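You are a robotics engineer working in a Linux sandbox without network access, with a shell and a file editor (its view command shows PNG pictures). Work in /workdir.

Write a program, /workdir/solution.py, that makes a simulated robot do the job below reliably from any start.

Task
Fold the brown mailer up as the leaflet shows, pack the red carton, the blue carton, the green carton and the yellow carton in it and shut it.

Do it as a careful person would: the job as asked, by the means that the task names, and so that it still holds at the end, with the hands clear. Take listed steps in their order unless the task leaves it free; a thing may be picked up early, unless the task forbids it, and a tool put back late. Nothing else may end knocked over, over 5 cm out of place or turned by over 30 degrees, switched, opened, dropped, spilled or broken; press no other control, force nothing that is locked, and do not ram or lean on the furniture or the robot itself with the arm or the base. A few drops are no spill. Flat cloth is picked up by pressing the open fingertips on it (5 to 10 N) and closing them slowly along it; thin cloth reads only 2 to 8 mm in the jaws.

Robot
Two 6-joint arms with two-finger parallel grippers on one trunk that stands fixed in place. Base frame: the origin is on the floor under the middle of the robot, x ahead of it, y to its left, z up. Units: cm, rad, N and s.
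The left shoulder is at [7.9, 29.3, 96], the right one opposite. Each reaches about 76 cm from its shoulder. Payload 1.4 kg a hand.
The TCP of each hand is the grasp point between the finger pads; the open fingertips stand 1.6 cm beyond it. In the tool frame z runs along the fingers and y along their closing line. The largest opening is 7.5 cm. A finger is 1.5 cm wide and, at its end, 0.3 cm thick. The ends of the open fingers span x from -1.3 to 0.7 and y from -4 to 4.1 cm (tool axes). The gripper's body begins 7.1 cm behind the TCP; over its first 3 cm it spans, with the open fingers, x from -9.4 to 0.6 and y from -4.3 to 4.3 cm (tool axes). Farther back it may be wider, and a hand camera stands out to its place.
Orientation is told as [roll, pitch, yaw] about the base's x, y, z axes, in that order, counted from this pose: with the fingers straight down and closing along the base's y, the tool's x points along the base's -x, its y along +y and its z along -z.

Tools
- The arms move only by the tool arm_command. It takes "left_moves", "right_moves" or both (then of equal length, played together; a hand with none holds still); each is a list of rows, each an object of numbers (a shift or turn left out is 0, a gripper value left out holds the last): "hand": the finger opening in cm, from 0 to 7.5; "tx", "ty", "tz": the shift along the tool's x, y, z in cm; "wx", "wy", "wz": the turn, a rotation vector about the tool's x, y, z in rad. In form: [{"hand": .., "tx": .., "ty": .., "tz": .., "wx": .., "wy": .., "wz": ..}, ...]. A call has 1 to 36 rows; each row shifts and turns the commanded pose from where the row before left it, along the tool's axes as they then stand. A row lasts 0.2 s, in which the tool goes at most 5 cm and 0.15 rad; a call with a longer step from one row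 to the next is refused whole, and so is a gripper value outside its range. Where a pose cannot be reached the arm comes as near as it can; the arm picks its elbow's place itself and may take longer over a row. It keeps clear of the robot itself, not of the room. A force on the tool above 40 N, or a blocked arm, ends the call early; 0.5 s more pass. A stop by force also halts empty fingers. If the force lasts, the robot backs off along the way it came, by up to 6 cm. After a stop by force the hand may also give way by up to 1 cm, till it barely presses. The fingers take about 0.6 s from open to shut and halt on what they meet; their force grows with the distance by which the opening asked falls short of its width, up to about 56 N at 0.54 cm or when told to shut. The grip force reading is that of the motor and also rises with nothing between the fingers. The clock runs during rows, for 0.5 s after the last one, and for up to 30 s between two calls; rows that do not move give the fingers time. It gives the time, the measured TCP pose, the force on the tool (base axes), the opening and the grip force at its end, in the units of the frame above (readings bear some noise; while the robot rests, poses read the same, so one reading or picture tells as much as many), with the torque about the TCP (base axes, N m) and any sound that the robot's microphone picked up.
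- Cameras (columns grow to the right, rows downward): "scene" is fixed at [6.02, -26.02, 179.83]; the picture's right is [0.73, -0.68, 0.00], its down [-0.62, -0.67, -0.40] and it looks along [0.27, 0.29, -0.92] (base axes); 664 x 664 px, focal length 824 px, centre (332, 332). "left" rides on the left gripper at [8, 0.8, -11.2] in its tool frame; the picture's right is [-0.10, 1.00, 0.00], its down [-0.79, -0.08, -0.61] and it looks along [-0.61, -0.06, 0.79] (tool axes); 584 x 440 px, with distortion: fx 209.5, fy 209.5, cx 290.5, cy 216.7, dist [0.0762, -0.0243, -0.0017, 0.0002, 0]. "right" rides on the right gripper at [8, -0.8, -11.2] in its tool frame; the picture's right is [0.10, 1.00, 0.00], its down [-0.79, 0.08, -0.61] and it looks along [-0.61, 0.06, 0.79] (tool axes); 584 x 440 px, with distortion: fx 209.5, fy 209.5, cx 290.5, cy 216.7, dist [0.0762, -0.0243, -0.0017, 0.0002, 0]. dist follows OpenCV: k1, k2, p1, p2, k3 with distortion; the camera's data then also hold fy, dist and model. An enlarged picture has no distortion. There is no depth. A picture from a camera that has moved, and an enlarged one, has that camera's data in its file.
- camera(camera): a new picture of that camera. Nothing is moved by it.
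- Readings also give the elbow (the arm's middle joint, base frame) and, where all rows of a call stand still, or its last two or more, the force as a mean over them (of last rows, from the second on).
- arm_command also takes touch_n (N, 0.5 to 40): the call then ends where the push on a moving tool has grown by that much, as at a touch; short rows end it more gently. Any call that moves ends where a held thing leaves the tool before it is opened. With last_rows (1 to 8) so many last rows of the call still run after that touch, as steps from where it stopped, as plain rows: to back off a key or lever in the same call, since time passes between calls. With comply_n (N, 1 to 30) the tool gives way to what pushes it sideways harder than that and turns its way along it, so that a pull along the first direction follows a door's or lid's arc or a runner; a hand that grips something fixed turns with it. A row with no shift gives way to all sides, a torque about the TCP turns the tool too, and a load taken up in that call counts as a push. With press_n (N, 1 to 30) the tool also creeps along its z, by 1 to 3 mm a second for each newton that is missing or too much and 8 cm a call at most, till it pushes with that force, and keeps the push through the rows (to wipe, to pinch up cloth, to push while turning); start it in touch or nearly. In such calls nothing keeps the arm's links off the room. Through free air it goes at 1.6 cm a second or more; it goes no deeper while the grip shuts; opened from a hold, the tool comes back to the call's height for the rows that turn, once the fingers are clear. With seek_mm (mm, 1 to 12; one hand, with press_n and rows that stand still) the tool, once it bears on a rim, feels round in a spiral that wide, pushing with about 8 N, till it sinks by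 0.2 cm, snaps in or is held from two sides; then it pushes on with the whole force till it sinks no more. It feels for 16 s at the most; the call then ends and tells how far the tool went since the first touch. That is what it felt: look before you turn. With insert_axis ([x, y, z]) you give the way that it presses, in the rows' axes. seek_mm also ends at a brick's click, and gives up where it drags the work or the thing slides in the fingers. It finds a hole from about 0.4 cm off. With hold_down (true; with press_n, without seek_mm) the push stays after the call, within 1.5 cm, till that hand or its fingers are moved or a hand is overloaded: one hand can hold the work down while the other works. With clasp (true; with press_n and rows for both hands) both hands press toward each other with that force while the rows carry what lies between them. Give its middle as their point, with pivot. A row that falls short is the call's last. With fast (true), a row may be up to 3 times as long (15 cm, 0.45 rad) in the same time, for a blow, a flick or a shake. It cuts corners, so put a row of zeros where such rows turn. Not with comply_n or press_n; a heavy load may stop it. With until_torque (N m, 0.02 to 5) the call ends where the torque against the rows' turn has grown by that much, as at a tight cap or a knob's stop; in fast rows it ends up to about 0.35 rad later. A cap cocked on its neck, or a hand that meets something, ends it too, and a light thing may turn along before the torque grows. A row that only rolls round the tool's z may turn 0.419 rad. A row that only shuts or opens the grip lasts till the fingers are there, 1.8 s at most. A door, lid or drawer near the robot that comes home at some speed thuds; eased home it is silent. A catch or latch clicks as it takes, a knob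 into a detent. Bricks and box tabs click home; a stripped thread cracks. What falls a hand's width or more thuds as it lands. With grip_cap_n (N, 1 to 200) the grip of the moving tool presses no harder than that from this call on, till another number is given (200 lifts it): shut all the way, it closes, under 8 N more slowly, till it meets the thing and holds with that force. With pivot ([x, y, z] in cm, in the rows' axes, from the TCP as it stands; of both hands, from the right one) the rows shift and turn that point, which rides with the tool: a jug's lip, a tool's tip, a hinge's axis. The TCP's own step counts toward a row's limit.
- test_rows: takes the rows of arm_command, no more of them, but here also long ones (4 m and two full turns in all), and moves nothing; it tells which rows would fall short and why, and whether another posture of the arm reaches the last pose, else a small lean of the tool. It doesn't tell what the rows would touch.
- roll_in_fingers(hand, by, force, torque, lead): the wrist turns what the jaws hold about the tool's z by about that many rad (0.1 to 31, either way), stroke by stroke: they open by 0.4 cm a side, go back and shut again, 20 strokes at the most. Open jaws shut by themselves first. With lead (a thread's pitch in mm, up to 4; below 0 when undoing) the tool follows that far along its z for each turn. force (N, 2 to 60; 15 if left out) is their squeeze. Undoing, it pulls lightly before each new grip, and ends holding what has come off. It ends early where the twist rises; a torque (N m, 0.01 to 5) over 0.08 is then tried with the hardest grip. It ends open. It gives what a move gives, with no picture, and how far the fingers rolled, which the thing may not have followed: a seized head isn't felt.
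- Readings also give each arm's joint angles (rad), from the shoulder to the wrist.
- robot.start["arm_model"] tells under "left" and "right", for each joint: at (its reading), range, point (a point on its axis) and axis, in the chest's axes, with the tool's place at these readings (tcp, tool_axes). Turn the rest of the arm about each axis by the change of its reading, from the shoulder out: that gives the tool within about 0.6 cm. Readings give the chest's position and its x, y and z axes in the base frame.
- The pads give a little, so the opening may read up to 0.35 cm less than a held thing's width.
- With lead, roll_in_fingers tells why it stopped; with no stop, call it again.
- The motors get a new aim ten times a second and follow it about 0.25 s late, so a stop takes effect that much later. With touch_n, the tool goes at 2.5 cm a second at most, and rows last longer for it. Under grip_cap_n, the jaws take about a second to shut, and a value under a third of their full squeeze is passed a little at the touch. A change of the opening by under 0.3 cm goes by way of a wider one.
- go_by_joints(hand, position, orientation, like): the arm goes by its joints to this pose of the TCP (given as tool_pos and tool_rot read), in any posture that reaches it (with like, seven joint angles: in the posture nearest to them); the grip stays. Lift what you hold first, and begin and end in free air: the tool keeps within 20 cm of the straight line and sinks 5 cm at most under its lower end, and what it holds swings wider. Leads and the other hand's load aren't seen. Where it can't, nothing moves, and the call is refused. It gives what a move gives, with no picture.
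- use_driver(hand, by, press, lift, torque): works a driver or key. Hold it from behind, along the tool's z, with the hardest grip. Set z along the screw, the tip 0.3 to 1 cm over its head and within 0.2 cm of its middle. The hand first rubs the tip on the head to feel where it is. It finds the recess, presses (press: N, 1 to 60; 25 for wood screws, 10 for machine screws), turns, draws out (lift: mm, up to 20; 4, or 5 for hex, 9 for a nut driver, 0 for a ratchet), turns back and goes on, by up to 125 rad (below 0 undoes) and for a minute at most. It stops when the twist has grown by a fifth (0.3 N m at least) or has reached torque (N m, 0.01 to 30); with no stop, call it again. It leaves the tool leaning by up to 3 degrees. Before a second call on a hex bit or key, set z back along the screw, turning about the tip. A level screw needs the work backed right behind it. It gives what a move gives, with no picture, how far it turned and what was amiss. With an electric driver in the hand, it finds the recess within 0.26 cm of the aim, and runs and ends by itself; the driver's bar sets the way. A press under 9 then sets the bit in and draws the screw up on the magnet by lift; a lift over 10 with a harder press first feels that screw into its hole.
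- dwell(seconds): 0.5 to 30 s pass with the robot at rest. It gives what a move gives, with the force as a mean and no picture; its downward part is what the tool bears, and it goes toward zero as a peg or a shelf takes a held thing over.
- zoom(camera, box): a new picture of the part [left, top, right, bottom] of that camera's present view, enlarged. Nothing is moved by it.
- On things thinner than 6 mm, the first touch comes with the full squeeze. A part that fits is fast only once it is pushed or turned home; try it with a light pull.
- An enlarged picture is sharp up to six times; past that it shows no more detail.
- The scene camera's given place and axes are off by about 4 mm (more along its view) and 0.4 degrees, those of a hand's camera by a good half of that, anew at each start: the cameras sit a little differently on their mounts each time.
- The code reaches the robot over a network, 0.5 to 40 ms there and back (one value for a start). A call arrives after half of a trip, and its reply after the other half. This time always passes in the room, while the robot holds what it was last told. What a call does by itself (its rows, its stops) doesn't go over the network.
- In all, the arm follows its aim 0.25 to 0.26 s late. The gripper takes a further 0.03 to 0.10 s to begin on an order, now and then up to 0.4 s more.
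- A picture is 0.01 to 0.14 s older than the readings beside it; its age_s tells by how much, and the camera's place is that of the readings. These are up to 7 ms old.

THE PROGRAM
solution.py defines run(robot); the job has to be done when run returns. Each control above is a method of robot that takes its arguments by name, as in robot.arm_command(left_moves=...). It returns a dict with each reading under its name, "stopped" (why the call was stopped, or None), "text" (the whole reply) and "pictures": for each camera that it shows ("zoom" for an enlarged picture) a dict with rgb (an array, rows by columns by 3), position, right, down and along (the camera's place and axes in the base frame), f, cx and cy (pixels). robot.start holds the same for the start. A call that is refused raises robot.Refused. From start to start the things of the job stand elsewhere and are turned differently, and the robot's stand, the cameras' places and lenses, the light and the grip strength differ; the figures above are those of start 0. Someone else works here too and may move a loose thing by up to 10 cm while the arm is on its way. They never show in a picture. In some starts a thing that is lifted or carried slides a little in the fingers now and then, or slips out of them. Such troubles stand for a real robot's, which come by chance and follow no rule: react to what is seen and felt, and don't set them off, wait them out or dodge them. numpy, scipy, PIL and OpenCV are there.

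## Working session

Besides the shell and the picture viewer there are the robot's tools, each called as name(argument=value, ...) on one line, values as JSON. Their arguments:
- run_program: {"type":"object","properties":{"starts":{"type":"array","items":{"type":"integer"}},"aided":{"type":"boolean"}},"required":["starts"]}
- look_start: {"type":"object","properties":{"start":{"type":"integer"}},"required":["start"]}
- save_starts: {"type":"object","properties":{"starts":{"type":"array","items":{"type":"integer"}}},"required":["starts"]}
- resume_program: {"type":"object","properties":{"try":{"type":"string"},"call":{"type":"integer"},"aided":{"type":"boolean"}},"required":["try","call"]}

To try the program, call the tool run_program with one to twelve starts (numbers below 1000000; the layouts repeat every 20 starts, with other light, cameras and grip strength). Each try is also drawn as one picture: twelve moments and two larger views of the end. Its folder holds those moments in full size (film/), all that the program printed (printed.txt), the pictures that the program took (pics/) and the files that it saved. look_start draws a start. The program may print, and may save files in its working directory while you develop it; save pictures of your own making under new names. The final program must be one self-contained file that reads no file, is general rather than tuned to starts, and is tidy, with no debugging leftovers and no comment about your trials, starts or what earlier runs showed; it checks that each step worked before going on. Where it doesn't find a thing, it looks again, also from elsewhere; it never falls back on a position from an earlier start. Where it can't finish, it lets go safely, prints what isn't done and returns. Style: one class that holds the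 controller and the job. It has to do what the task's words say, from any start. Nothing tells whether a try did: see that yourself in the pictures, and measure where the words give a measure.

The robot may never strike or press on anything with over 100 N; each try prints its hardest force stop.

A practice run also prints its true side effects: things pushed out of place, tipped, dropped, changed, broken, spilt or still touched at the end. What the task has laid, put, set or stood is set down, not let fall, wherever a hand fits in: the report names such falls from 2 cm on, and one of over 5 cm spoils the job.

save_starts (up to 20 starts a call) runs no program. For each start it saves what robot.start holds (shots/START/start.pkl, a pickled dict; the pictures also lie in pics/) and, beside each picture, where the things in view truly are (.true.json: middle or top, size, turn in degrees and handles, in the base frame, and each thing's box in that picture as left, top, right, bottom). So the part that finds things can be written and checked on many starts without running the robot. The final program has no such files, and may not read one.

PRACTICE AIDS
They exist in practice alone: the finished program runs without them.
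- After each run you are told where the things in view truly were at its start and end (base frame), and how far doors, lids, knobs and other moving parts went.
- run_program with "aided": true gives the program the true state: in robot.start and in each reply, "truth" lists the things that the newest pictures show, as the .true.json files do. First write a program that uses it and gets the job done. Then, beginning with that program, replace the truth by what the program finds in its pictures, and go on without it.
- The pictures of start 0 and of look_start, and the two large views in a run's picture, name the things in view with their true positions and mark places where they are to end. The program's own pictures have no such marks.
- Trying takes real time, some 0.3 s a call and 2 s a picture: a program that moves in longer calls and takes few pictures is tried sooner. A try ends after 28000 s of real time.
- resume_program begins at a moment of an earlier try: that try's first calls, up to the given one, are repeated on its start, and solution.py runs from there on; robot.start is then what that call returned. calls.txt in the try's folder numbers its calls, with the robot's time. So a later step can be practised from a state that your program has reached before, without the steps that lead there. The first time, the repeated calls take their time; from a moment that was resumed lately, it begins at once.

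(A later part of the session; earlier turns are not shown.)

```bash
cd /workdir && cat src/a_head.py src/b_ctrl.py
```

```text
"""Folds a flat mailer into a box, packs four cartons in it and shuts it.

Lengths are in cm, forces in N, and angles in degrees (joint angles in rad).

The box frame has its origin on the table under the middle of the mailer's base:
u points to the lid, v to the left, z up.  Every move is written for the left
hand in that frame and is mirrored in v for the right hand.  A hand's pose is
that of the point between its fingertips.
"""
import re
from collections import namedtuple
from contextlib import suppress
from copy import copy
from functools import cache
from itertools import product
from types import SimpleNamespace

import cv2
import numpy as np
from scipy.ndimage import map_coordinates
from scipy.optimize import least_squares
from scipy.spatial.distance import cdist
from scipy.spatial.transform import Rotation

LEFT, RIGHT = SIDES = (1, -1)
SCENE = 0
NAME = {LEFT: 'left', RIGHT: 'right', SCENE: 'scene'}
U, V, Z = np.eye(3)
TABLE = 74.0                                    # height
LEAFLET = 42.0                                  # width

# The robot.
DOWN = np.diag([-1.0, 1.0, -1.0])               # tool axes with the fingers straight down
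TIP = 1.6                                       # fingertips beyond the TCP
JOINTS = [0, 1, 3, 4, 5, 6]                     # the joints that move
EASY = np.array([0.3, 0.5, 1.6, 0.8, 1.57, 0])  # a posture in the middle of the work
STIFFNESS = np.array([250, 380, 250, 12, 10, 10.0])         # of the servos, N m / rad
FRICTION = np.array([0.4, 1.0, 0.8, 0.09, 0.08, 0.08])      # of the joints, N m
FLEX = np.radians([0.04, 0.04, 0.04, 0.5, 0.5, 0.5])        # unread bending, rad / N m

# Where a hand looks at the blank from to calibrate itself: distance, yaw, lean ahead and inward.
POSTURES = [(34, 0, 0, 30), (27, 30, 15, 45), (24, 0, -12, 25), (24, 0, 0, 0), (30, 40, 20, 5), (25, 0, 25, -12),
            (32, -45, 5, 0), (24, -90, 0, -8), (26, -90, 35, 10), (30, -130, 15, 20), (24, -90, -10, 20),
            (30, -90, 0, 60), (26, -80, 20, 42), (26, -40, 0, 35), (33, 0, 10, 45)]

# Where a hand may wait while the scene camera looks: ahead, out to its side, and above the table.
PARKING = [(26, 44, 23), (35, 55, 18), (16, 52, 30), (36, 40, 30), (30, 30, 34), (35, 20, 35), (20, 20, 24)]

# The mailer.
CARD = 0.3                                      # thickness
HALF_U, HALF_V = 5.15, 8.83                     # half the base
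WALL, LID, EAR = 5.5, 9.9, 4.72                 # lengths from hinge to far end
EAR_V, WING_V = 8.5, 7.72                       # hinges of the ears and of the lid's wings
BACK_HINGE = np.array([HALF_U, 0, CARD / 2])
FLAP_U = -2.4                                   # where the side flaps are handled
END = {'back': 1, 'front': -1}

# The cartons.
HUES = {'red': (0, 14, 0.5), 'blue': (218, 22, 0.4),        # hue, its spread, least saturation
        'green': (145, 35, 0.35), 'yellow': (47, 8, 0.58)}
COLOURS = list(HUES)
CARTON = np.array([6.2, 3.2, 2.0])

# A waypoint of a hand: tip, axes, opening and the force it is to exert.  None keeps the last.
Way = namedtuple('Way', 'p R grip force', defaults=(None,) * 4)


def vec(*values):
    return np.array(values, float)


def unit(vector):
    return vector / (np.linalg.norm(vector, axis=-1, keepdims=True) + 1e-12)


def dot(first, second):
    return (first * second).sum(-1)


def cos(angle):
    return np.cos(np.radians(angle))


def sin(angle):
    return np.sin(np.radians(angle))


def rotation(vector):
    """The matrix of a rotation vector in rad."""
    return cv2.Rodrigues(np.array(vector, float))[0]


def rotation_vector(matrix):
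    return Rotation.from_matrix(matrix).as_rotvec()


def turn(x=0.0, y=0.0, z=0.0):
    """The matrix of a rotation vector in degrees."""
    return rotation(np.radians([x, y, z]))


def frame(pose):
    """Origin and axes of something that lies on the table at (x, y, yaw)."""
    return vec(pose[0], pose[1], TABLE), turn(z=pose[2])


def stance(yaw=0.0, ahead=0.0, inward=0.0):
    """Tool axes: turned by yaw, then the fingers leant to point ahead and inward."""
    return turn(y=-ahead) @ turn(x=-inward) @ turn(z=yaw) @ DOWN


def arc(centre, start, toward, radius, angle):
    """The point at `angle` on a circle that begins along `start` and bends `toward`."""
    return centre + radius * (cos(angle) * start + sin(angle) * toward)


def swung(way, pivot, matrix):
    """A waypoint turned about a pivot."""
    return way._replace(p=pivot + matrix @ (way.p - pivot), R=matrix @ way.R)


def pads(first, second, pointing, force=None):
    """The waypoint that puts one fingertip on each of two points."""
    y = unit(second - first)
    z = unit(pointing - y * (pointing @ y))
    return Way((first + second) / 2, np.column_stack([np.cross(y, z), y, z]),
               min(np.linalg.norm(second - first), 7.5), force)


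def on_flap(wall, end, force):
    """The waypoint that pushes a side flap's end, with the outer wall and the end at these angles from the table."""
    normal, over = arc(0, Z, -V, 1, end), 0.62 * (end > 180)
    p = arc(arc(vec(FLAP_U, HALF_V - over, CARD / 2), V, Z, WALL, wall), V, Z, 4.2 - over, end) - 0.35 * normal
    return Way(p, stance(0, min(0.6 * wall, 30), np.interp(wall, [45, 85], [45, 28])), 0, force * normal)


def forward(arm, q):
    """Tip, tool axes, joint points and joint axes of an arm's nominal model."""
    R, shift, points, axes = np.eye(3), np.zeros(3), [], []
    for point, axis, angle in zip(arm.points, arm.axes, q - arm.home_q):
        step = rotation(axis * angle)
        points.append(R @ point + shift)
        axes.append(R @ axis)
        shift, R = shift + R @ (point - step @ point), R @ step
    return R @ arm.home_p + shift, R @ arm.home_R, np.array(points), np.array(axes)


def inverse(arm, p, R, q, margin=1.0):
    """Joint angles that put the tip at p and the axes as near R as the limits allow.

    Also gives by how many degrees the axes are missed.
    """
    low = arm.limits[:, 0] + margin * vec(0.05, 0.05, 0.75, 0.1, 0.1, 0.1)
    high = arm.limits[:, 1] - margin * vec(0.05, 0.05, 0.05, 0.1, 0.1, 0.1)
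    q = np.clip(q, low, high)
    for _ in range(60):
        tip, tool, points, axes = forward(arm, q)
        error = np.r_[p - tip, 2 * rotation_vector(R @ tool.T)]
        jacobian = np.r_[np.cross(axes, tip - points).T, 2 * axes.T]
        for _ in range(3):
            step = np.linalg.solve(jacobian.T @ jacobian + 0.02 * np.eye(6), jacobian.T @ error)
            stuck = ((q <= low) & (step < 0)) | ((q >= high) & (step > 0))
            if not stuck.any():
                break
            jacobian[:, stuck] = 0
        size = np.abs(step).max()
        q = np.clip(q + step * 0.3 / max(size, 0.3), low, high)
        if size < 5e-4:
            break
    return q, np.degrees(np.linalg.norm(error) / 2)


def joint_error(arm, q, fit):
    """True minus read joint angles: offsets, and bending under the arm's own weight."""
    tip, R, points, axes = forward(arm, q)
    masses = vec(0, 1.47, 0.98, 0.47, 0.4, 0.7)
    centres = np.array([points[0], points[1:3].mean(0), points[2:4].mean(0), points[4], points[5],
                        tip + R @ vec(-4.4, 0, -10.6)])
    levers = np.array([masses[j:] @ (centres[j:] - points[j]) for j in range(6)])
    torque = (np.cross(levers, -0.0981 * Z) * axes).sum(1)
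    return np.radians(fit[:6]) + (FLEX + np.radians(fit[6:12])) * torque


def stand_error(fit):
    """Rotation and shift from an arm's nominal base frame to the true one."""
    R, middle = turn(*fit[15:18]), vec(35, 0, TABLE)
    return R, middle - R @ middle + fit[12:15]


def true_pose(arm, q, fit):
    """Where tip and tool axes really are when the joints read q."""
    p, R = forward(arm, q + joint_error(arm, q, fit))[:2]
    tilt, shift = stand_error(fit)
    return tilt @ p + shift, tilt @ R


class MailerJob:
    """The controller of the two arms and the job they do.

    A step that meets trouble raises InterruptedError and is tried again; one that
    cannot be done raises RuntimeError, which ends the job.
    """

    def __init__(self, robot):
        self.robot = robot
        self.reading = robot.start
        self.arm = {s: self.make_arm(s) for s in SIDES}
        for s in SIDES:
            self.accept_pose(s)
        self.scene = self.given_scene = camera_of(robot.start['pictures']['scene'])
        self.grey = {eye: grey_of(robot.start['pictures'][NAME[eye]]) for eye in NAME}
        self.box = np.zeros(3)                  # x, y and yaw of the mailer
        self.work = np.zeros(3)                 # where it is folded and packed
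        self.fold = dict.fromkeys(HINGES, 0.0)  # its hinges' angles
        self.locking = None                     # the side whose tab was last worked at
        self.latched = set()                    # sides whose tab has clicked home
        self.cartons = {}                       # colour: where that carton was last seen
        self.confirmed = None                   # the carton that a second look has found unmoved
        self.table = None                       # corners of the area known to be table
        self.leaflet = None                     # x and y of the middle of its foot
        self.lead = LEFT                        # the hand that first lifts the blank

    # ------------------------------------------------------------------ controller

    def make_arm(self, s):
        """An arm's model and state.  `fit` holds its calibration."""
        model = self.reading['arm_model'][NAME[s]]
        chest = np.array(self.reading['chest position'])
        tool = Rotation.from_matrix(np.transpose(model['tool_axes'])).as_matrix()
        lens = camera_of(self.reading['pictures'][NAME[s]])
        p, R = self.read_pose(s)
        return SimpleNamespace(
            home_q=np.array(model['at'])[JOINTS], limits=np.array(model['range'])[JOINTS],
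            points=np.array(model['point'])[JOINTS] + chest, axes=unit(np.array(model['axis'])[JOINTS]),
            home_p=chest + model['tcp'] + TIP * tool[:, 2], home_R=tool, fit=np.zeros(24),
            lens=lens._replace(p=R.T @ (lens.p - p), R=R.T @ lens.R),
            aim=Way(grip=min(self.width(s), 7.5), force=np.zeros(3)), holds=None, way_out=[], trail=[], adrift=False)

    def read_pose(self, s):
        R = Rotation.from_euler('xyz', self.reading[NAME[s] + '_tool_rot']).as_matrix() @ DOWN
        return self.reading[NAME[s] + '_tool_pos'] + TIP * R[:, 2], R

    def read_joints(self, s):
        guess = np.array(self.reading[NAME[s] + '_joint angles'])[JOINTS]
        return inverse(self.arm[s], *self.read_pose(s), guess, margin=-1)[0]

    def width(self, s):
        return self.reading[NAME[s] + '_gripper_width']

    def load(self, s, q, force):
        """The joint torques with which a fingertip exerts a force."""
        tip, _, points, axes = forward(self.arm[s], q)
        return np.cross(axes, tip - points) @ force / 100

    def hand_pose(self, s):
        """Where a hand really is, in the base frame."""
        arm, q = self.arm[s], self.read_joints(s)
        return true_pose(arm, q - FLEX * self.load(s, q, arm.aim.force), arm.fit)

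    def accept_pose(self, s):
        """Takes the pose that a hand has as the one it was sent to."""
        arm = self.arm[s]
        arm.aim = Way(*self.hand_pose(s), arm.aim.grip, np.zeros(3))
        arm.q, arm.sent, arm.lead = self.read_joints(s), Way(*self.read_pose(s)), np.zeros(6)

    def to_base(self, s, way):
        """A waypoint in a hand's mirrored box frame, given in the base frame."""
        origin, axes = frame(self.box)
        mirror = vec(1, s, 1)
        p, R, force = (None if part is None else axes * mirror @ part for part in (way.p, way.R, way.force))
        return Way(None if p is None else origin + p, None if R is None else R * mirror, way.grip, force)

    def to_box(self, s, p, R=DOWN):
        """A pose in the base frame, given as a waypoint in a hand's mirrored box frame."""
        origin, axes = frame(self.box)
        mirror = vec(1, s, 1)
        return Way((p - origin) @ axes * mirror, (axes * mirror).T @ R * mirror)

    def tip(self, s):
        return self.to_box(s, *self.hand_pose(s)).p

    def aim(self, s):
        return self.to_box(s, *self.arm[s].aim[:2])

    def solve(self, s, p, R, q):
        """True joint angles for a pose in the base frame, and the degrees by which it is missed."""
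        tilt, shift = stand_error(self.arm[s].fit)
        return inverse(self.arm[s], tilt.T @ (p - shift), tilt.T @ R, q)

    def strain(self, s, way):
        """By how many degrees a hand's axes must give way for it to reach a waypoint."""
        return self.solve(s, *self.to_base(s, way)[:2], EASY)[1]

    def plan(self, s, ways, step):
        """Commanded tip, axes and opening, row by row, that take a hand through waypoints."""
        arm, commands = self.arm[s], []
        for way in ways:
            old = arm.aim
            new = arm.aim = off_beam(Way(*(a if b is None else b for a, b in zip(old, self.to_base(s, way)))))
            swing = rotation_vector(new.R @ old.R.T)
            count = int(np.ceil(max(1, np.linalg.norm(new.p - old.p) / step,
                                    np.linalg.norm(swing) / (0.125 * min(1, step)),
                                    np.linalg.norm(new.force - old.force) / 4)))
            notches = int(abs(new.grip - old.grip) / 0.32)      # the jaws make no smaller steps
            if not notches:
                arm.aim = new._replace(grip=old.grip)
            for part in np.arange(1, count + 1) / count:
                grip = old.grip + (new.grip - old.grip) * np.ceil(part * notches) / max(notches, 1)
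                arm.trail.append(between(old, new._replace(grip=grip), part))
                q = self.solve(s, *arm.trail[-1][:2], arm.q)[0]
                arm.lead = np.clip(arm.lead + 3 * (q - arm.q), -FRICTION / STIFFNESS, FRICTION / STIFFNESS)
                arm.q = q
                push = self.load(s, q, old.force + part * (new.force - old.force)) * (1 / STIFFNESS + FLEX)
                order = q - joint_error(arm, q, arm.fit) + arm.lead + push
                order = np.clip(order, arm.limits[:, 0] + 0.02, arm.limits[:, 1] - 0.02)
                commands.append(Way(*forward(arm, order)[:2], round(float(np.clip(grip, 0, 7.5)), 2)))
        return commands

    def rows(self, s, commands):
        """The rows of arm_command for a list of commands, each with its place in that list."""
        arm, rows = self.arm[s], []
        for index, (p, R, grip, _) in enumerate(commands):
            old_p, old_R, old_grip, _ = arm.sent
            shift = p - TIP * R[:, 2] - (old_p - TIP * old_R[:, 2])
            swing = rotation_vector(old_R.T @ R)
            count = int(np.ceil(max(1, np.linalg.norm(shift) / 4.95, np.linalg.norm(swing) / 0.148)))
            for k in range(count):
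                values = np.r_[shift @ old_R @ rotation(swing * k / count), swing] / count
                row = dict(zip(('tx', 'ty', 'tz', 'wx', 'wy', 'wz'), values.tolist()))
                rows.append((index, row if grip == old_grip else dict(row, hand=grip)))
            arm.sent = Way(p, R, grip)
        return rows

    def move(self, ways, step=4.0, wait=0.0, carrying=False, **options):
        """Takes each hand in `ways` through its waypoints at `step` cm a row, then waits."""
        def are_within(distance):
            return all(np.linalg.norm(self.tip(s) - self.aim(s).p) < distance for s in ways)
        trodden = {s: len(self.arm[s].trail) for s in ways}
        commands = {s: self.plan(s, ways[s], step) for s in ways}
        count = max(map(len, commands.values())) + round(wait / 0.2)
        commands = {s: (found + found[-1:] * count)[:count] for s, found in commands.items()}
        done = 0
        for _ in range(9):
            rows = {s: self.rows(s, found[done:]) for s, found in commands.items()}
            trouble, row = self.play({s: [row for _, row in found] for s, found in rows.items()}, options)
            if not trouble:
                if are_within(3.3):
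                    return
                trouble, done = 'something is in the way of the hand', count
                break
            done += min(found[min(row, len(found) - 1)][0] for found in rows.values())
            short = re.search(r'out of reach.*short by ([\d.]+) cm', trouble)
            for s in ways:
                asked, reached = commands[s][done], Way(*self.read_pose(s))
                part = float(short[1]) / np.linalg.norm(asked.p - reached.p) if short else 1
                self.arm[s].sent = between(asked, reached, min(part, 1))
            if short and are_within(1):
                return
            if short and done + 1 < count:
                done += 1
            elif 'left the tool' not in trouble or carrying:
                break
        for s in ways:
            del self.arm[s].trail[trodden[s] + done:]
        if done < count:
            for s in SIDES:
                self.accept_pose(s)
        raise InterruptedError(trouble)

    def play(self, rows, options):
        """Sends rows to the robot.  Gives why it stopped, if it did, and in which row."""
        count = max(map(len, rows.values()))
        for first in range(0, count, 36):
            last = min(first + 36, count)
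            moves = {NAME[s] + '_moves': (found + [{'tx': 0.0}] * count)[first:last] for s, found in rows.items()}
            self.reading = self.robot.arm_command(**moves, **options)
            text = self.reading['text']
            if self.locking and 'click' in text:
                self.latched.add(self.locking)
            short = re.search(r'out of reach.*', text)
            trouble = self.reading['stopped'] or (short and short.group())
            if trouble:
                for arm in self.arm.values():
                    arm.adrift = True
                row = re.search(r'row (\d+)', trouble)
                return trouble, (first + int(row.group(1)) if row else last) - 1
        return None, count

    def go(self, s, *ways, **options):
        self.move({s: ways}, **options)

    def settle(self, s, way, **options):
        """Goes to a waypoint in free air; gives the force that makes up for what it is missed by."""
        trim = np.zeros(3)
        for _ in range(3):
            self.go(s, way._replace(force=trim), **options)
            miss = (way.p - self.tip(s)) * vec(1, 1, 0)
            if np.linalg.norm(miss) < 0.12:
                break
            trim = np.clip(trim + 1.8 * miss, -1.5, 1.5)
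        return trim

    def approach(self, s, *ways):
        """Goes through free air to the work, and notes the way to come back by."""
        self.arm[s].way_out = [Way(way.p, way.R) for way in reversed(ways)]
        self.go(s, *ways)

    def lookout(self, s):
        """The waypoint from which an idle hand watches the mailer."""
        p = vec(max(self.box[0], 31), self.box[1] + 24 * s, TABLE + 14)
        return self.to_box(s, p, stance(inward=30 * s))._replace(grip=7.5)

    def leaving_order(self):
        """Both hands: the one that is farther in first, unless it holds the mailer."""
        return sorted(SIDES, key=lambda s: (self.arm[s].holds not in (None, *COLOURS), self.tip(s)[1]))

    def withdraw(self, s):
        """Lets go of whatever a hand holds or presses, and takes it back to its lookout."""
        arm = self.arm[s]
        if arm.aim.force.any():
            self.go(s, Way(force=0 * Z))
        if arm.holds in ('front', 'lid', 'ear'):
            self.go(s, Way(grip=4.0), wait=0.4)
        ways, arm.holds, arm.way_out = arm.way_out, None, []
        if ways:
            self.go(s, ways[0], step=1.5)
        if ways or np.linalg.norm(self.aim(s).p - self.lookout(s).p) > 3:
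            self.go(s, *ways[1:], self.lookout(s), grip_cap_n=200)
        arm.trail = []
        if arm.adrift:
            self.anchor(s)

    def anchor(self, s):
        """Commands a free hand's pose absolutely.  Rows are relative, and a stop leaves their origin in doubt."""
        p, R, _, _ = self.arm[s].sent
        self.reading = self.robot.go_by_joints(
            hand=NAME[s], position=(p - TIP * R[:, 2]).tolist(), like=self.reading[NAME[s] + '_joint angles'],
            orientation=Rotation.from_matrix(R @ DOWN).as_euler('xyz').tolist())
        self.arm[s].adrift = False

    def escape(self, s):
        """After trouble: takes a hand back the way it came, or else straight up.  A carton is put back where it was."""
        arm, here = self.arm[s], self.tip(s)
        back = [self.to_box(s, p, R)._replace(grip=grip) for p, R, grip, _ in arm.trail[::-1]]
        while back[1:] and np.linalg.norm(back[1].p - here) < np.linalg.norm(back[0].p - here) + 0.01:
            del back[0]
        loaded = arm.holds in COLOURS and self.width(s) > 1.5
        unload = [way for way in back if loaded and way.grip]
        for attempt in range(4):
            if attempt or arm.holds in COLOURS and not loaded:
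                p, R, _, _ = self.aim(s)
                clear = p - 2 * R[:, 2] + max(3, 9 - p[2]) * Z
                over = Way(unload[0].p + 8 * Z, unload[0].R) if unload else Way(vec(clear[0], max(clear[1], 20), clear[2]))
                arm.way_out = [Way(clear), over, *[Way(way.p) for way in unload[:1]], *unload]
            elif back and (loaded or not arm.holds):
                arm.way_out = back
            try:
                return self.withdraw(s)
            except InterruptedError as trouble:
                print(f'freeing the {NAME[s]} hand: {trouble}')
        raise RuntimeError(f'the {NAME[s]} hand is stuck')
```

```bash
cd /workdir && cat src/d_fold.py
```

```text
    # ------------------------------------------------------------------ holding the mailer

    def press_down(self, s, u, v):
        """Holds the mailer by pressing a part of it on the table."""
        R, p = stance(inward=8), vec(u, v, CARD)
        if self.arm[s].holds == 'base' and np.linalg.norm(self.aim(s).p - p) < 1.2:
            return
        self.withdraw(s)
        self.approach(s, Way(p + 11 * Z + 2 * V, R, 0), Way(p + 3.5 * Z, R))
        self.go(s, Way(p), Way(force=-23 * Z), step=0.6)
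        self.arm[s].holds = 'base'

    def pinch(self, s, part):
        """Shuts the fingers and checks that card is between them."""
        self.arm[s].holds = part
        self.go(s, Way(grip=0), wait=0.6, grip_cap_n=200)
        if not 0.12 < self.width(s) < 0.8:
            raise InterruptedError(f'the fingers missed the {part}')

    def carry(self, s, pose):
        """Slides the pinched mailer to a pose."""
        way = self.aim(s)
        self.box = np.array(pose)
        self.go(s, way, step=0.8, carrying=True)

    def hold_front(self, s):
        """Holds the mailer in its place by its upright front wall."""
        if self.arm[s].holds == 'front' and self.width(s) > 0.12:
            return
        self.free_hands()
        R, hinge = stance(-90, 3, 42), vec(-HALF_U, 2.5, CARD / 2)
        p = arc(hinge, -U, Z, 3.5, self.fold['front'])
        self.approach(s, Way(vec(-6, 14, 12), stance(-70, inward=35), 4), Way(p + 4 * Z, R))
        self.go(s, Way(p), step=1.5)
        self.pinch(s, 'front')
        self.carry(s, self.work)
        self.go(s, Way(force=-12 * Z))
        self.look()

    def lid_grip(self, back, lid, out=0.0):
        """The pinch on the side of the lid, or `out` cm short of it, with the back wall and the lid at these angles."""
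        R = stance(-90, inward=70)
        way = swung(Way(vec(HALF_U, 6.2, 8) - out * R[:, 2], R), BACK_HINGE + WALL * Z, turn(y=-lid))
        return swung(way, BACK_HINGE, turn(y=90 - back))

    def take_lid(self, s):
        """Pinches the upright lid from the side, just above its hinge."""
        angles = self.fold['back'], self.fold['lid']
        self.approach(s, self.lid_grip(*angles, 11)._replace(grip=5))
        self.go(s, self.lid_grip(*angles), step=2)
        self.pinch(s, 'lid')

    def clear_of_leaflet(self, s):
        """The work place, turned away as far as it takes for a wrist to pass between the mailer and the leaflet."""
        return self.work + max(self.work[0] + 24 - self.leaflet[0], 0) * vec(-0.4, 0, 2 * s)

    def hold_lid(self, s, force, place):
        """Holds the mailer at a place by its upright lid, pressed down with some force."""
        if self.arm[s].holds == 'lid' and self.width(s) > 0.12 and self.fold['base'] < 8:
            return
        self.free_hands()
        self.take_lid(s)
        self.carry(s, place)
        self.go(s, Way(force=-force * Z))
        self.look()

    def free_hands(self):
        """Takes both hands off the mailer, and looks how it lies then."""
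        busy = any(self.arm[s].way_out for s in SIDES)
        for s in self.leaving_order():
            self.withdraw(s)
        if busy:
            self.look()

    # ------------------------------------------------------------------ back and front walls

    def pry_ear(self, s, push):
        """Lifts a back ear off the table by the friction of a fingertip pushed against its edge."""
        def at(radius, angle):
            return arc(vec(7.3, EAR_V + 0.25, 0), V, Z, radius, angle)
        self.approach(s, Way(at(EAR + 0.8, 0) + 6 * Z, stance(), 0))
        self.go(s, Way(at(EAR + 0.7, 0) + Z), step=2)
        self.go(s, Way(at(EAR + 0.5, 0)), Way(force=-4.5 * Z), step=0.4)
        self.move({s: [Way(at(EAR, 0), force=vec(0, -min(push, 8), -4.5))],
                   -s: [Way(force=vec(0, -0.35 * push, -24))]}, step=0.4, wait=0.4)
        self.go(s, *[Way(at(EAR, a), force=-np.interp(a, [27, 42], [push, 3.2]) * V)
                     for a in (7, 15, 22, 28, 35, 42)], step=0.35, wait=1)
        self.move({s: [Way(at(EAR + 1, 0) + 3.7 * Z, force=0 * Z)], -s: [Way(force=-23 * Z)]}, step=1)

    def lift_back(self, s, attempt):
        """Starts the back wall's crease by its ear, and draws the blank to its first place by it."""
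        ear = ('back ear', s)
        self.press_down(-s, 6.5 if self.fold['back'] < 6 or self.fold[ear] < 10 else 3.5, 5)
        if self.fold[ear] < 10:
            return self.pry_ear(s, 10.5 + min(attempt, 4) / 2 if self.fold[ear] < 5 else 6)

        def lower_finger(p, R, grip):
            return Way(p - R[:, 1] * grip / 2, R, grip)

        def raised(angle):
            return swung(pinch, BACK_HINGE, turn(y=-angle))
        flat, start = stance(inward=30), max(self.fold['back'], 0)
        pinch = Way(arc(vec(7, EAR_V, CARD / 2), V, Z, 1.5, 60), stance(ahead=-15, inward=30))
        pinch = pinch._replace(R=stance(ahead=self.strain(s, pinch) - 15 - start / 2, inward=30))
        self.go(-s, Way(force=-10 * Z))
        self.approach(s, lower_finger(vec(7, 14.8, 5), flat, 4))
        self.go(s, lower_finger(vec(7, 13.8, 0.35), flat, 4), step=1.5)
        self.go(s, lower_finger(vec(7, 12, 0.35), flat, 4),
                *[lower_finger(*raised(start)[:2], grip) for grip in (4, 3, 2, 1, 0)], step=0.8)
        self.pinch(s, 'ear')
        self.withdraw(-s)
        self.go(s, *map(raised, np.linspace(start + 10, 68, 6)), step=0.6, wait=4, carrying=True)
        self.go(s, *map(raised, (57, 46, 36)), step=0.8, carrying=True)
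        self.fold.update({'back': 32, ear: 55})
        self.box = self.box + vec(0, -1.4, 7) * s
        self.look()
        p, R, _, _ = self.aim(s)
        self.arm[s].way_out = [Way(p - 7 * R[:, 2])]
        self.carry(s, self.first_place(self.work))
        self.fold.update({'back': 29, ear: 32})

    def flatten_ear(self, s):
        """Presses a back ear outward, so that it does not prop the back wall up."""
        ear, back = ('back ear', s), self.fold['back']
        self.press_down(-s, 0, 16.8)
        hinge, inside = arc(BACK_HINGE + EAR_V * V, U, Z, 2.2, back), arc(0, Z, -U, 1, back)
        ways = [Way(arc(hinge, V, inside, 3.6, a)) for a in np.linspace(self.fold[ear] + 35, 0, 4)]
        self.approach(s, Way(ways[0].p + 5 * Z, stance(ahead=back / 2), 0))
        self.go(s, *ways, Way(force=-1.5 * inside), step=1, wait=2)
        self.arm[s].way_out = [Way(ways[-1].p + vec(-2, 4, 5))]
        self.withdraw(s)
        self.fold[ear] = 20

    def crease(self, s, wall, touch, angle):
        """Presses a wall down to an angle, as hard as it takes, and keeps it there while the crease sets.

        `touch` gives the fingertip's waypoint for a distance from the hinge and an angle.
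        """
        end, force, held, reached = END[wall], 5, 0, 137
        for _ in range(13):
            goal = min(reached + 4, angle)
            way = touch(4.6, goal)
            self.go(s, way._replace(force=vec(-end * (0.8 + 0.15 * force), 0, -force)), step=1, wait=1)
            u, _, z = arc(0, end * U, Z, 4.6, goal) + self.tip(s) - way.p
            reached = np.degrees(np.arctan2(z, end * u))
            force = np.clip(force + np.interp(angle - reached, [-3, 0, 4.5], [-9, 0, 7]), 0, 30)
            held += reached > angle - 2
            if held == 4:
                break

    def fold_back(self, s, angle):
        """Folds the back wall far over, so that it springs back to upright."""
        def touch(radius, angle, force=0.0, v=-3, inward=8, ahead=-6):
            normal = arc(0, Z, -U, 1, angle)
            p = arc(BACK_HINGE + v * V, U, Z, radius, angle) + 0.6 * U - CARD / 2 * normal
            return Way(p, stance(0, ahead, inward), 0, force * normal)
        for side in SIDES:
            if self.fold['back ear', side] > 36:
                self.withdraw(side)
                self.flatten_ear(side)
        self.press_down(-s, 0, 16.8)
        self.look()
        start = self.fold['back'] + 0.7 * self.fold['lid'] - 13
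        self.approach(s, touch(17, start + 20, 0, 18, 50, 25), touch(17, start, 0, 13, 50, 28))
        self.go(s, touch(17, start, 0, 5.2, 50, 28), step=2.5)
        self.go(s, *[touch(17, a, 0, 5.2 - a / 60, 50, (110 - a) / 3.3) for a in np.linspace(start, 86, 5)[1:]], step=1.5)
        self.arm[s].way_out = [Way(vec(11, 5, 11), stance(inward=25)), Way(vec(10, 19, 13))]
        self.go(s, touch(16, 88, 0, 2, 35, -3), touch(11, 90, 0, -2, 28, -4), step=1.5)
        crank = [touch(9.5, 95, 1, -3, 24, -4), touch(9, 102, 1.8, -3, 18, -3), touch(9, 112, 2, -3, 12, -3),
                 touch(8.5, 122, 2.2), touch(7, 131, 2.5), touch(4.9, 137, 4)]
        self.go(s, *crank, step=1)
        self.crease(s, 'back', touch, angle)
        self.go(s, *[way._replace(force=0 * Z) for way in crank[::-1]], touch(10, 82, 0, 0, 22, 0), step=1.2)
        self.fold.update({'back': 86, ('back ear', LEFT): -25, ('back ear', RIGHT): -25})

    def lift_front(self, s):
        """Starts the front wall's crease.  The other hand tips the mailer back, so that it can be pinched."""
        def grip(slope, angle, out=0):
            hinge = arc(BACK_HINGE + 3.5 * V, -U, Z, 2 * HALF_U, slope)
            R = stance(-90, 90 - max(angle, 52), 20)
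            return Way(arc(hinge, -U, Z, 3.2, angle) - out * R[:, 2], R)
        self.hold_lid(-s, 0, self.clear_of_leaflet(-s))
        self.go(-s, *[self.lid_grip(angle, self.fold['lid']) for angle in (76, 64, 52)], step=0.8, carrying=True)
        self.arm[-s].way_out = [self.lid_grip(52, self.fold['lid'], 11)]
        self.fold.update({'base': 20, 'back': 75})
        self.look()
        slope = self.fold['base']
        start = slope + self.fold['front']
        self.approach(s, Way(vec(-8, 15, 15), stance(-60, 20, 25), 7), grip(slope, start, 4.5))
        self.go(s, grip(slope, start), step=1.2)
        self.pinch(s, 'front')
        self.withdraw(-s)
        self.go(s, grip(slope, 52), grip(slope / 2, 65), grip(7, 77), grip(4, 90), grip(2, 102),
                step=0.8, wait=2.5, carrying=True)
        self.go(s, grip(1, 85), grip(0, 70), grip(0, 58), step=0.9, carrying=True)
        self.arm[s].way_out = [grip(0, 60, 5), Way(vec(-8, 15, 13), stance(-60, 15, 25))]
        self.fold.update({'front': 52, 'base': 0})
        self.carry(s, self.work)

    def fold_front(self, s, angle):
        """Folds the front wall far over, so that it springs back to upright."""
        def touch(radius, angle, force=0.0):
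            normal = arc(0, Z, U, 1, angle)
            p = arc(vec(-HALF_U, -3.5, CARD / 2), -U, Z, radius, angle) - 0.25 * U - CARD / 2 * normal + 0.2 * Z
            return Way(p, stance(-90, np.interp(angle, [55, 100], [20, 10]), 20), 0, force * normal)
        self.press_down(-s, 0, 16.8)
        self.look()
        rest = self.fold['front']
        start = touch(4.6, rest - 20)
        self.approach(s, Way(vec(-8, 14, 13), stance(-60, 15, 25), 0), Way(start.p + vec(0, 2, 6), start.R))
        self.go(s, start, step=2)
        self.go(s, *[touch(4.5, a, min((a - rest) / 12, 3.8)) for a in np.linspace(rest, 135, 5)], step=0.9)
        self.fold['front'] = 133
        self.glance()
        self.crease(s, 'front', touch, angle)
        self.go(s, *[touch(4.6, a) for a in (135, 110, 85, 65)], step=1.2)
        self.fold.update({'front': 86, ('front ear', LEFT): -25, ('front ear', RIGHT): -25})

    # ------------------------------------------------------------------ ears and side walls

    def fold_ear(self, s, wall, angle):
        """Pushes an ear round its hinge with the shut fingers."""
        end, ear = END[wall], (wall + ' ear', s)
        if wall == 'front':
            self.hold_front(-s)
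        else:
            self.hold_lid(-s, 5, self.clear_of_leaflet(s))
        up = arc(0, end * U, Z, 1, self.fold[wall])
        inside = np.cross(up, end * V)
        hinge = vec(end * HALF_U, EAR_V, CARD / 2) + 1.9 * up

        def touch(a):
            p = arc(hinge, V, inside, 3.4, a) - arc(0, inside, -V, 0.5, a)
            if wall == 'front':
                return Way(p, stance(-90, inward=35), 0)
            return Way(p, turn(z=np.interp(a, [-30, 20, 120], [-8, 10, 55])) @ stance(inward=47), 0)

        def push(a):
            return touch(a)._replace(force=arc(0, inside, -V, 1.3, a))
        first = min(self.fold[ear], 60)
        start = touch(max(first - 25, -65))
        self.approach(s, Way(start.p + vec(0, 5, 6), start.R, 0))
        self.go(s, Way(start.p + vec(end, 2.5, 1.5)), start, step=2)
        self.go(s, *map(push, np.linspace(first, angle, 8)), step=1, wait=3)
        self.go(s, touch(110)._replace(force=0 * Z), touch(80), touch(50), step=1.5)
        self.arm[s].way_out = [Way(touch(50).p + vec(0, 4, 5), touch(50).R)]
        self.fold[ear] = 75

    def square_back(self, s):
        """Sets the back wall upright and the lid in line with it, so that a side flap clears both ear and wing."""
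        lid = self.fold['lid']
        self.take_lid(s)
        self.go(s, self.lid_grip(90, lid), self.lid_grip(90, -18 * (lid > 0)), step=0.6, wait=2, carrying=True)
        self.go(s, self.lid_grip(89, 0), step=0.6, carrying=True)
        self.arm[s].way_out = [self.lid_grip(89, 0, 11)]
        self.withdraw(s)
        self.fold.update({'back': 88, 'lid': 0})
        self.look()

    def raise_flap(self, s):
        """Creases a side flap upward.  The other hand lifts the mailer for the fingers to get under it."""
        self.hold_front(-s)
        held = self.aim(-s)
        self.approach(s, Way(vec(FLAP_U, 24, 6), stance(inward=48), 0))
        self.go(-s, Way(force=0 * Z), swung(Way(held.p + 3 * Z, held.R), HALF_V * V, turn(x=-2.5)), step=1)
        self.go(s, Way(vec(FLAP_U, 22.5, 0.7)), Way(vec(FLAP_U, 19, 0.7)), step=1.2)
        self.go(-s, held, Way(force=-12 * Z), step=1)
        self.go(s, *[on_flap(a, a, 1.4) for a in (20, 40, 60, 78, 98)], step=1, wait=2)
        self.go(s, *[on_flap(a, a, 0) for a in (80, 60, 40)], step=1.5)
        self.arm[s].way_out = [Way(vec(FLAP_U, 22, 10))]
        self.fold.update({('outer', s): 48, ('front ear', s): 87, ('back ear', s): 85})

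    def roll_wall(self, s):
        """Rolls the end of a raised side flap over the ears and down into the box."""
        def straddle(wall, end, force):
            inner = on_flap(wall, end, force)
            outer = arc(vec(FLAP_U, HALF_V, CARD / 2), V, Z, np.interp(end - wall, [55, 105, 165], [4.85, 3, 1.8]), wall)
            clear = np.interp(end - wall, [55, 80], [1.3, 0.33])
            return pads(inner.p, outer - arc(0, Z, -V, clear, wall), R[:, 2], inner.force * Z)
        for _ in range(2):
            if not 85 < self.fold['back'] < 91.5 - 0.45 * self.fold['lid']:
                self.square_back(s)
        R, rest, curl = stance(ahead=24), self.fold['outer', s], self.fold['top', s] + self.fold['inner', s]
        if curl < 60:
            start = on_flap(rest - 10, rest + curl - 10, 0)
            self.approach(s, start._replace(p=start.p + vec(0, 6, 3)))
            self.go(s, *[on_flap(a, a + curl, 1.4) for a in np.linspace(rest - 10, 95, 4)], step=1)
            self.go(s, on_flap(90, max(120, 95 + curl), 2.3), step=0.7)
        else:
            start = straddle(rest - 8, rest + curl - 25, 0)
            self.approach(s, start._replace(p=start.p - 7 * start.R[:, 2]))
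            self.go(s, start, *[straddle(a, a + curl - 12, 0) for a in np.linspace(rest, 90, 4)], step=1)
        for end in (145, 170, 195, 210, 225, 240, 250):
            if end > 80 + curl:
                self.go(s, straddle(90, end, 2.5), step=0.4)

    def seat_tab(self, s):
        """Squeezes a rolled wall, which brings its tab to the slot, and draws the pinch down until the tab clicks."""
        R, self.locking = stance(ahead=24), s
        for lift in (0.1, 0.3, 0.3):
            self.go(s, Way(vec(FLAP_U, 8.5, self.tip(s)[2] + lift), R, 0, 0 * Z), step=0.3, wait=0.8)
            if self.width(s) < 1.1:
                break
        for squeeze in (13, 7, 19):
            if s not in self.latched and self.width(s) < 1.1:
                self.go(s, Way(force=0 * Z), Way(grip=1.4), wait=0.4)
                self.go(s, Way(vec(FLAP_U, 8.5, 2)), Way(grip=0), step=0.3, wait=0.8, grip_cap_n=squeeze)
            for part in (1, 1.5, 1.8):
                if s not in self.latched and self.tip(s)[2] > 1.1:
                    self.go(s, Way(force=-min(part * squeeze, 30) * Z), wait=0.6)
        self.go(s, Way(force=0 * Z))
        self.go(s, Way(grip=3), wait=0.4, grip_cap_n=200)
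        self.fold.update({('outer', s): 90, ('top', s): 80, ('inner', s): 99,
                          ('front ear', s): 90, ('back ear', s): 90})

    def lock_side(self, s):
        """Rolls a side wall, unless that is done, and locks it."""
        self.hold_front(-s)
        ways = [Way(vec(-4, 18, 14), stance(ahead=24), 4), Way(vec(-4.6, 8.2, 10), stance(ahead=24))]
        if self.fold['top', s] + self.fold['inner', s] < 155:
            self.roll_wall(s)
        else:
            self.approach(s, *ways)
            self.go(s, Way(vec(FLAP_U, 8, 2.2)), step=1.2)
        self.seat_tab(s)
        self.arm[s].way_out = ways[::-1]
```

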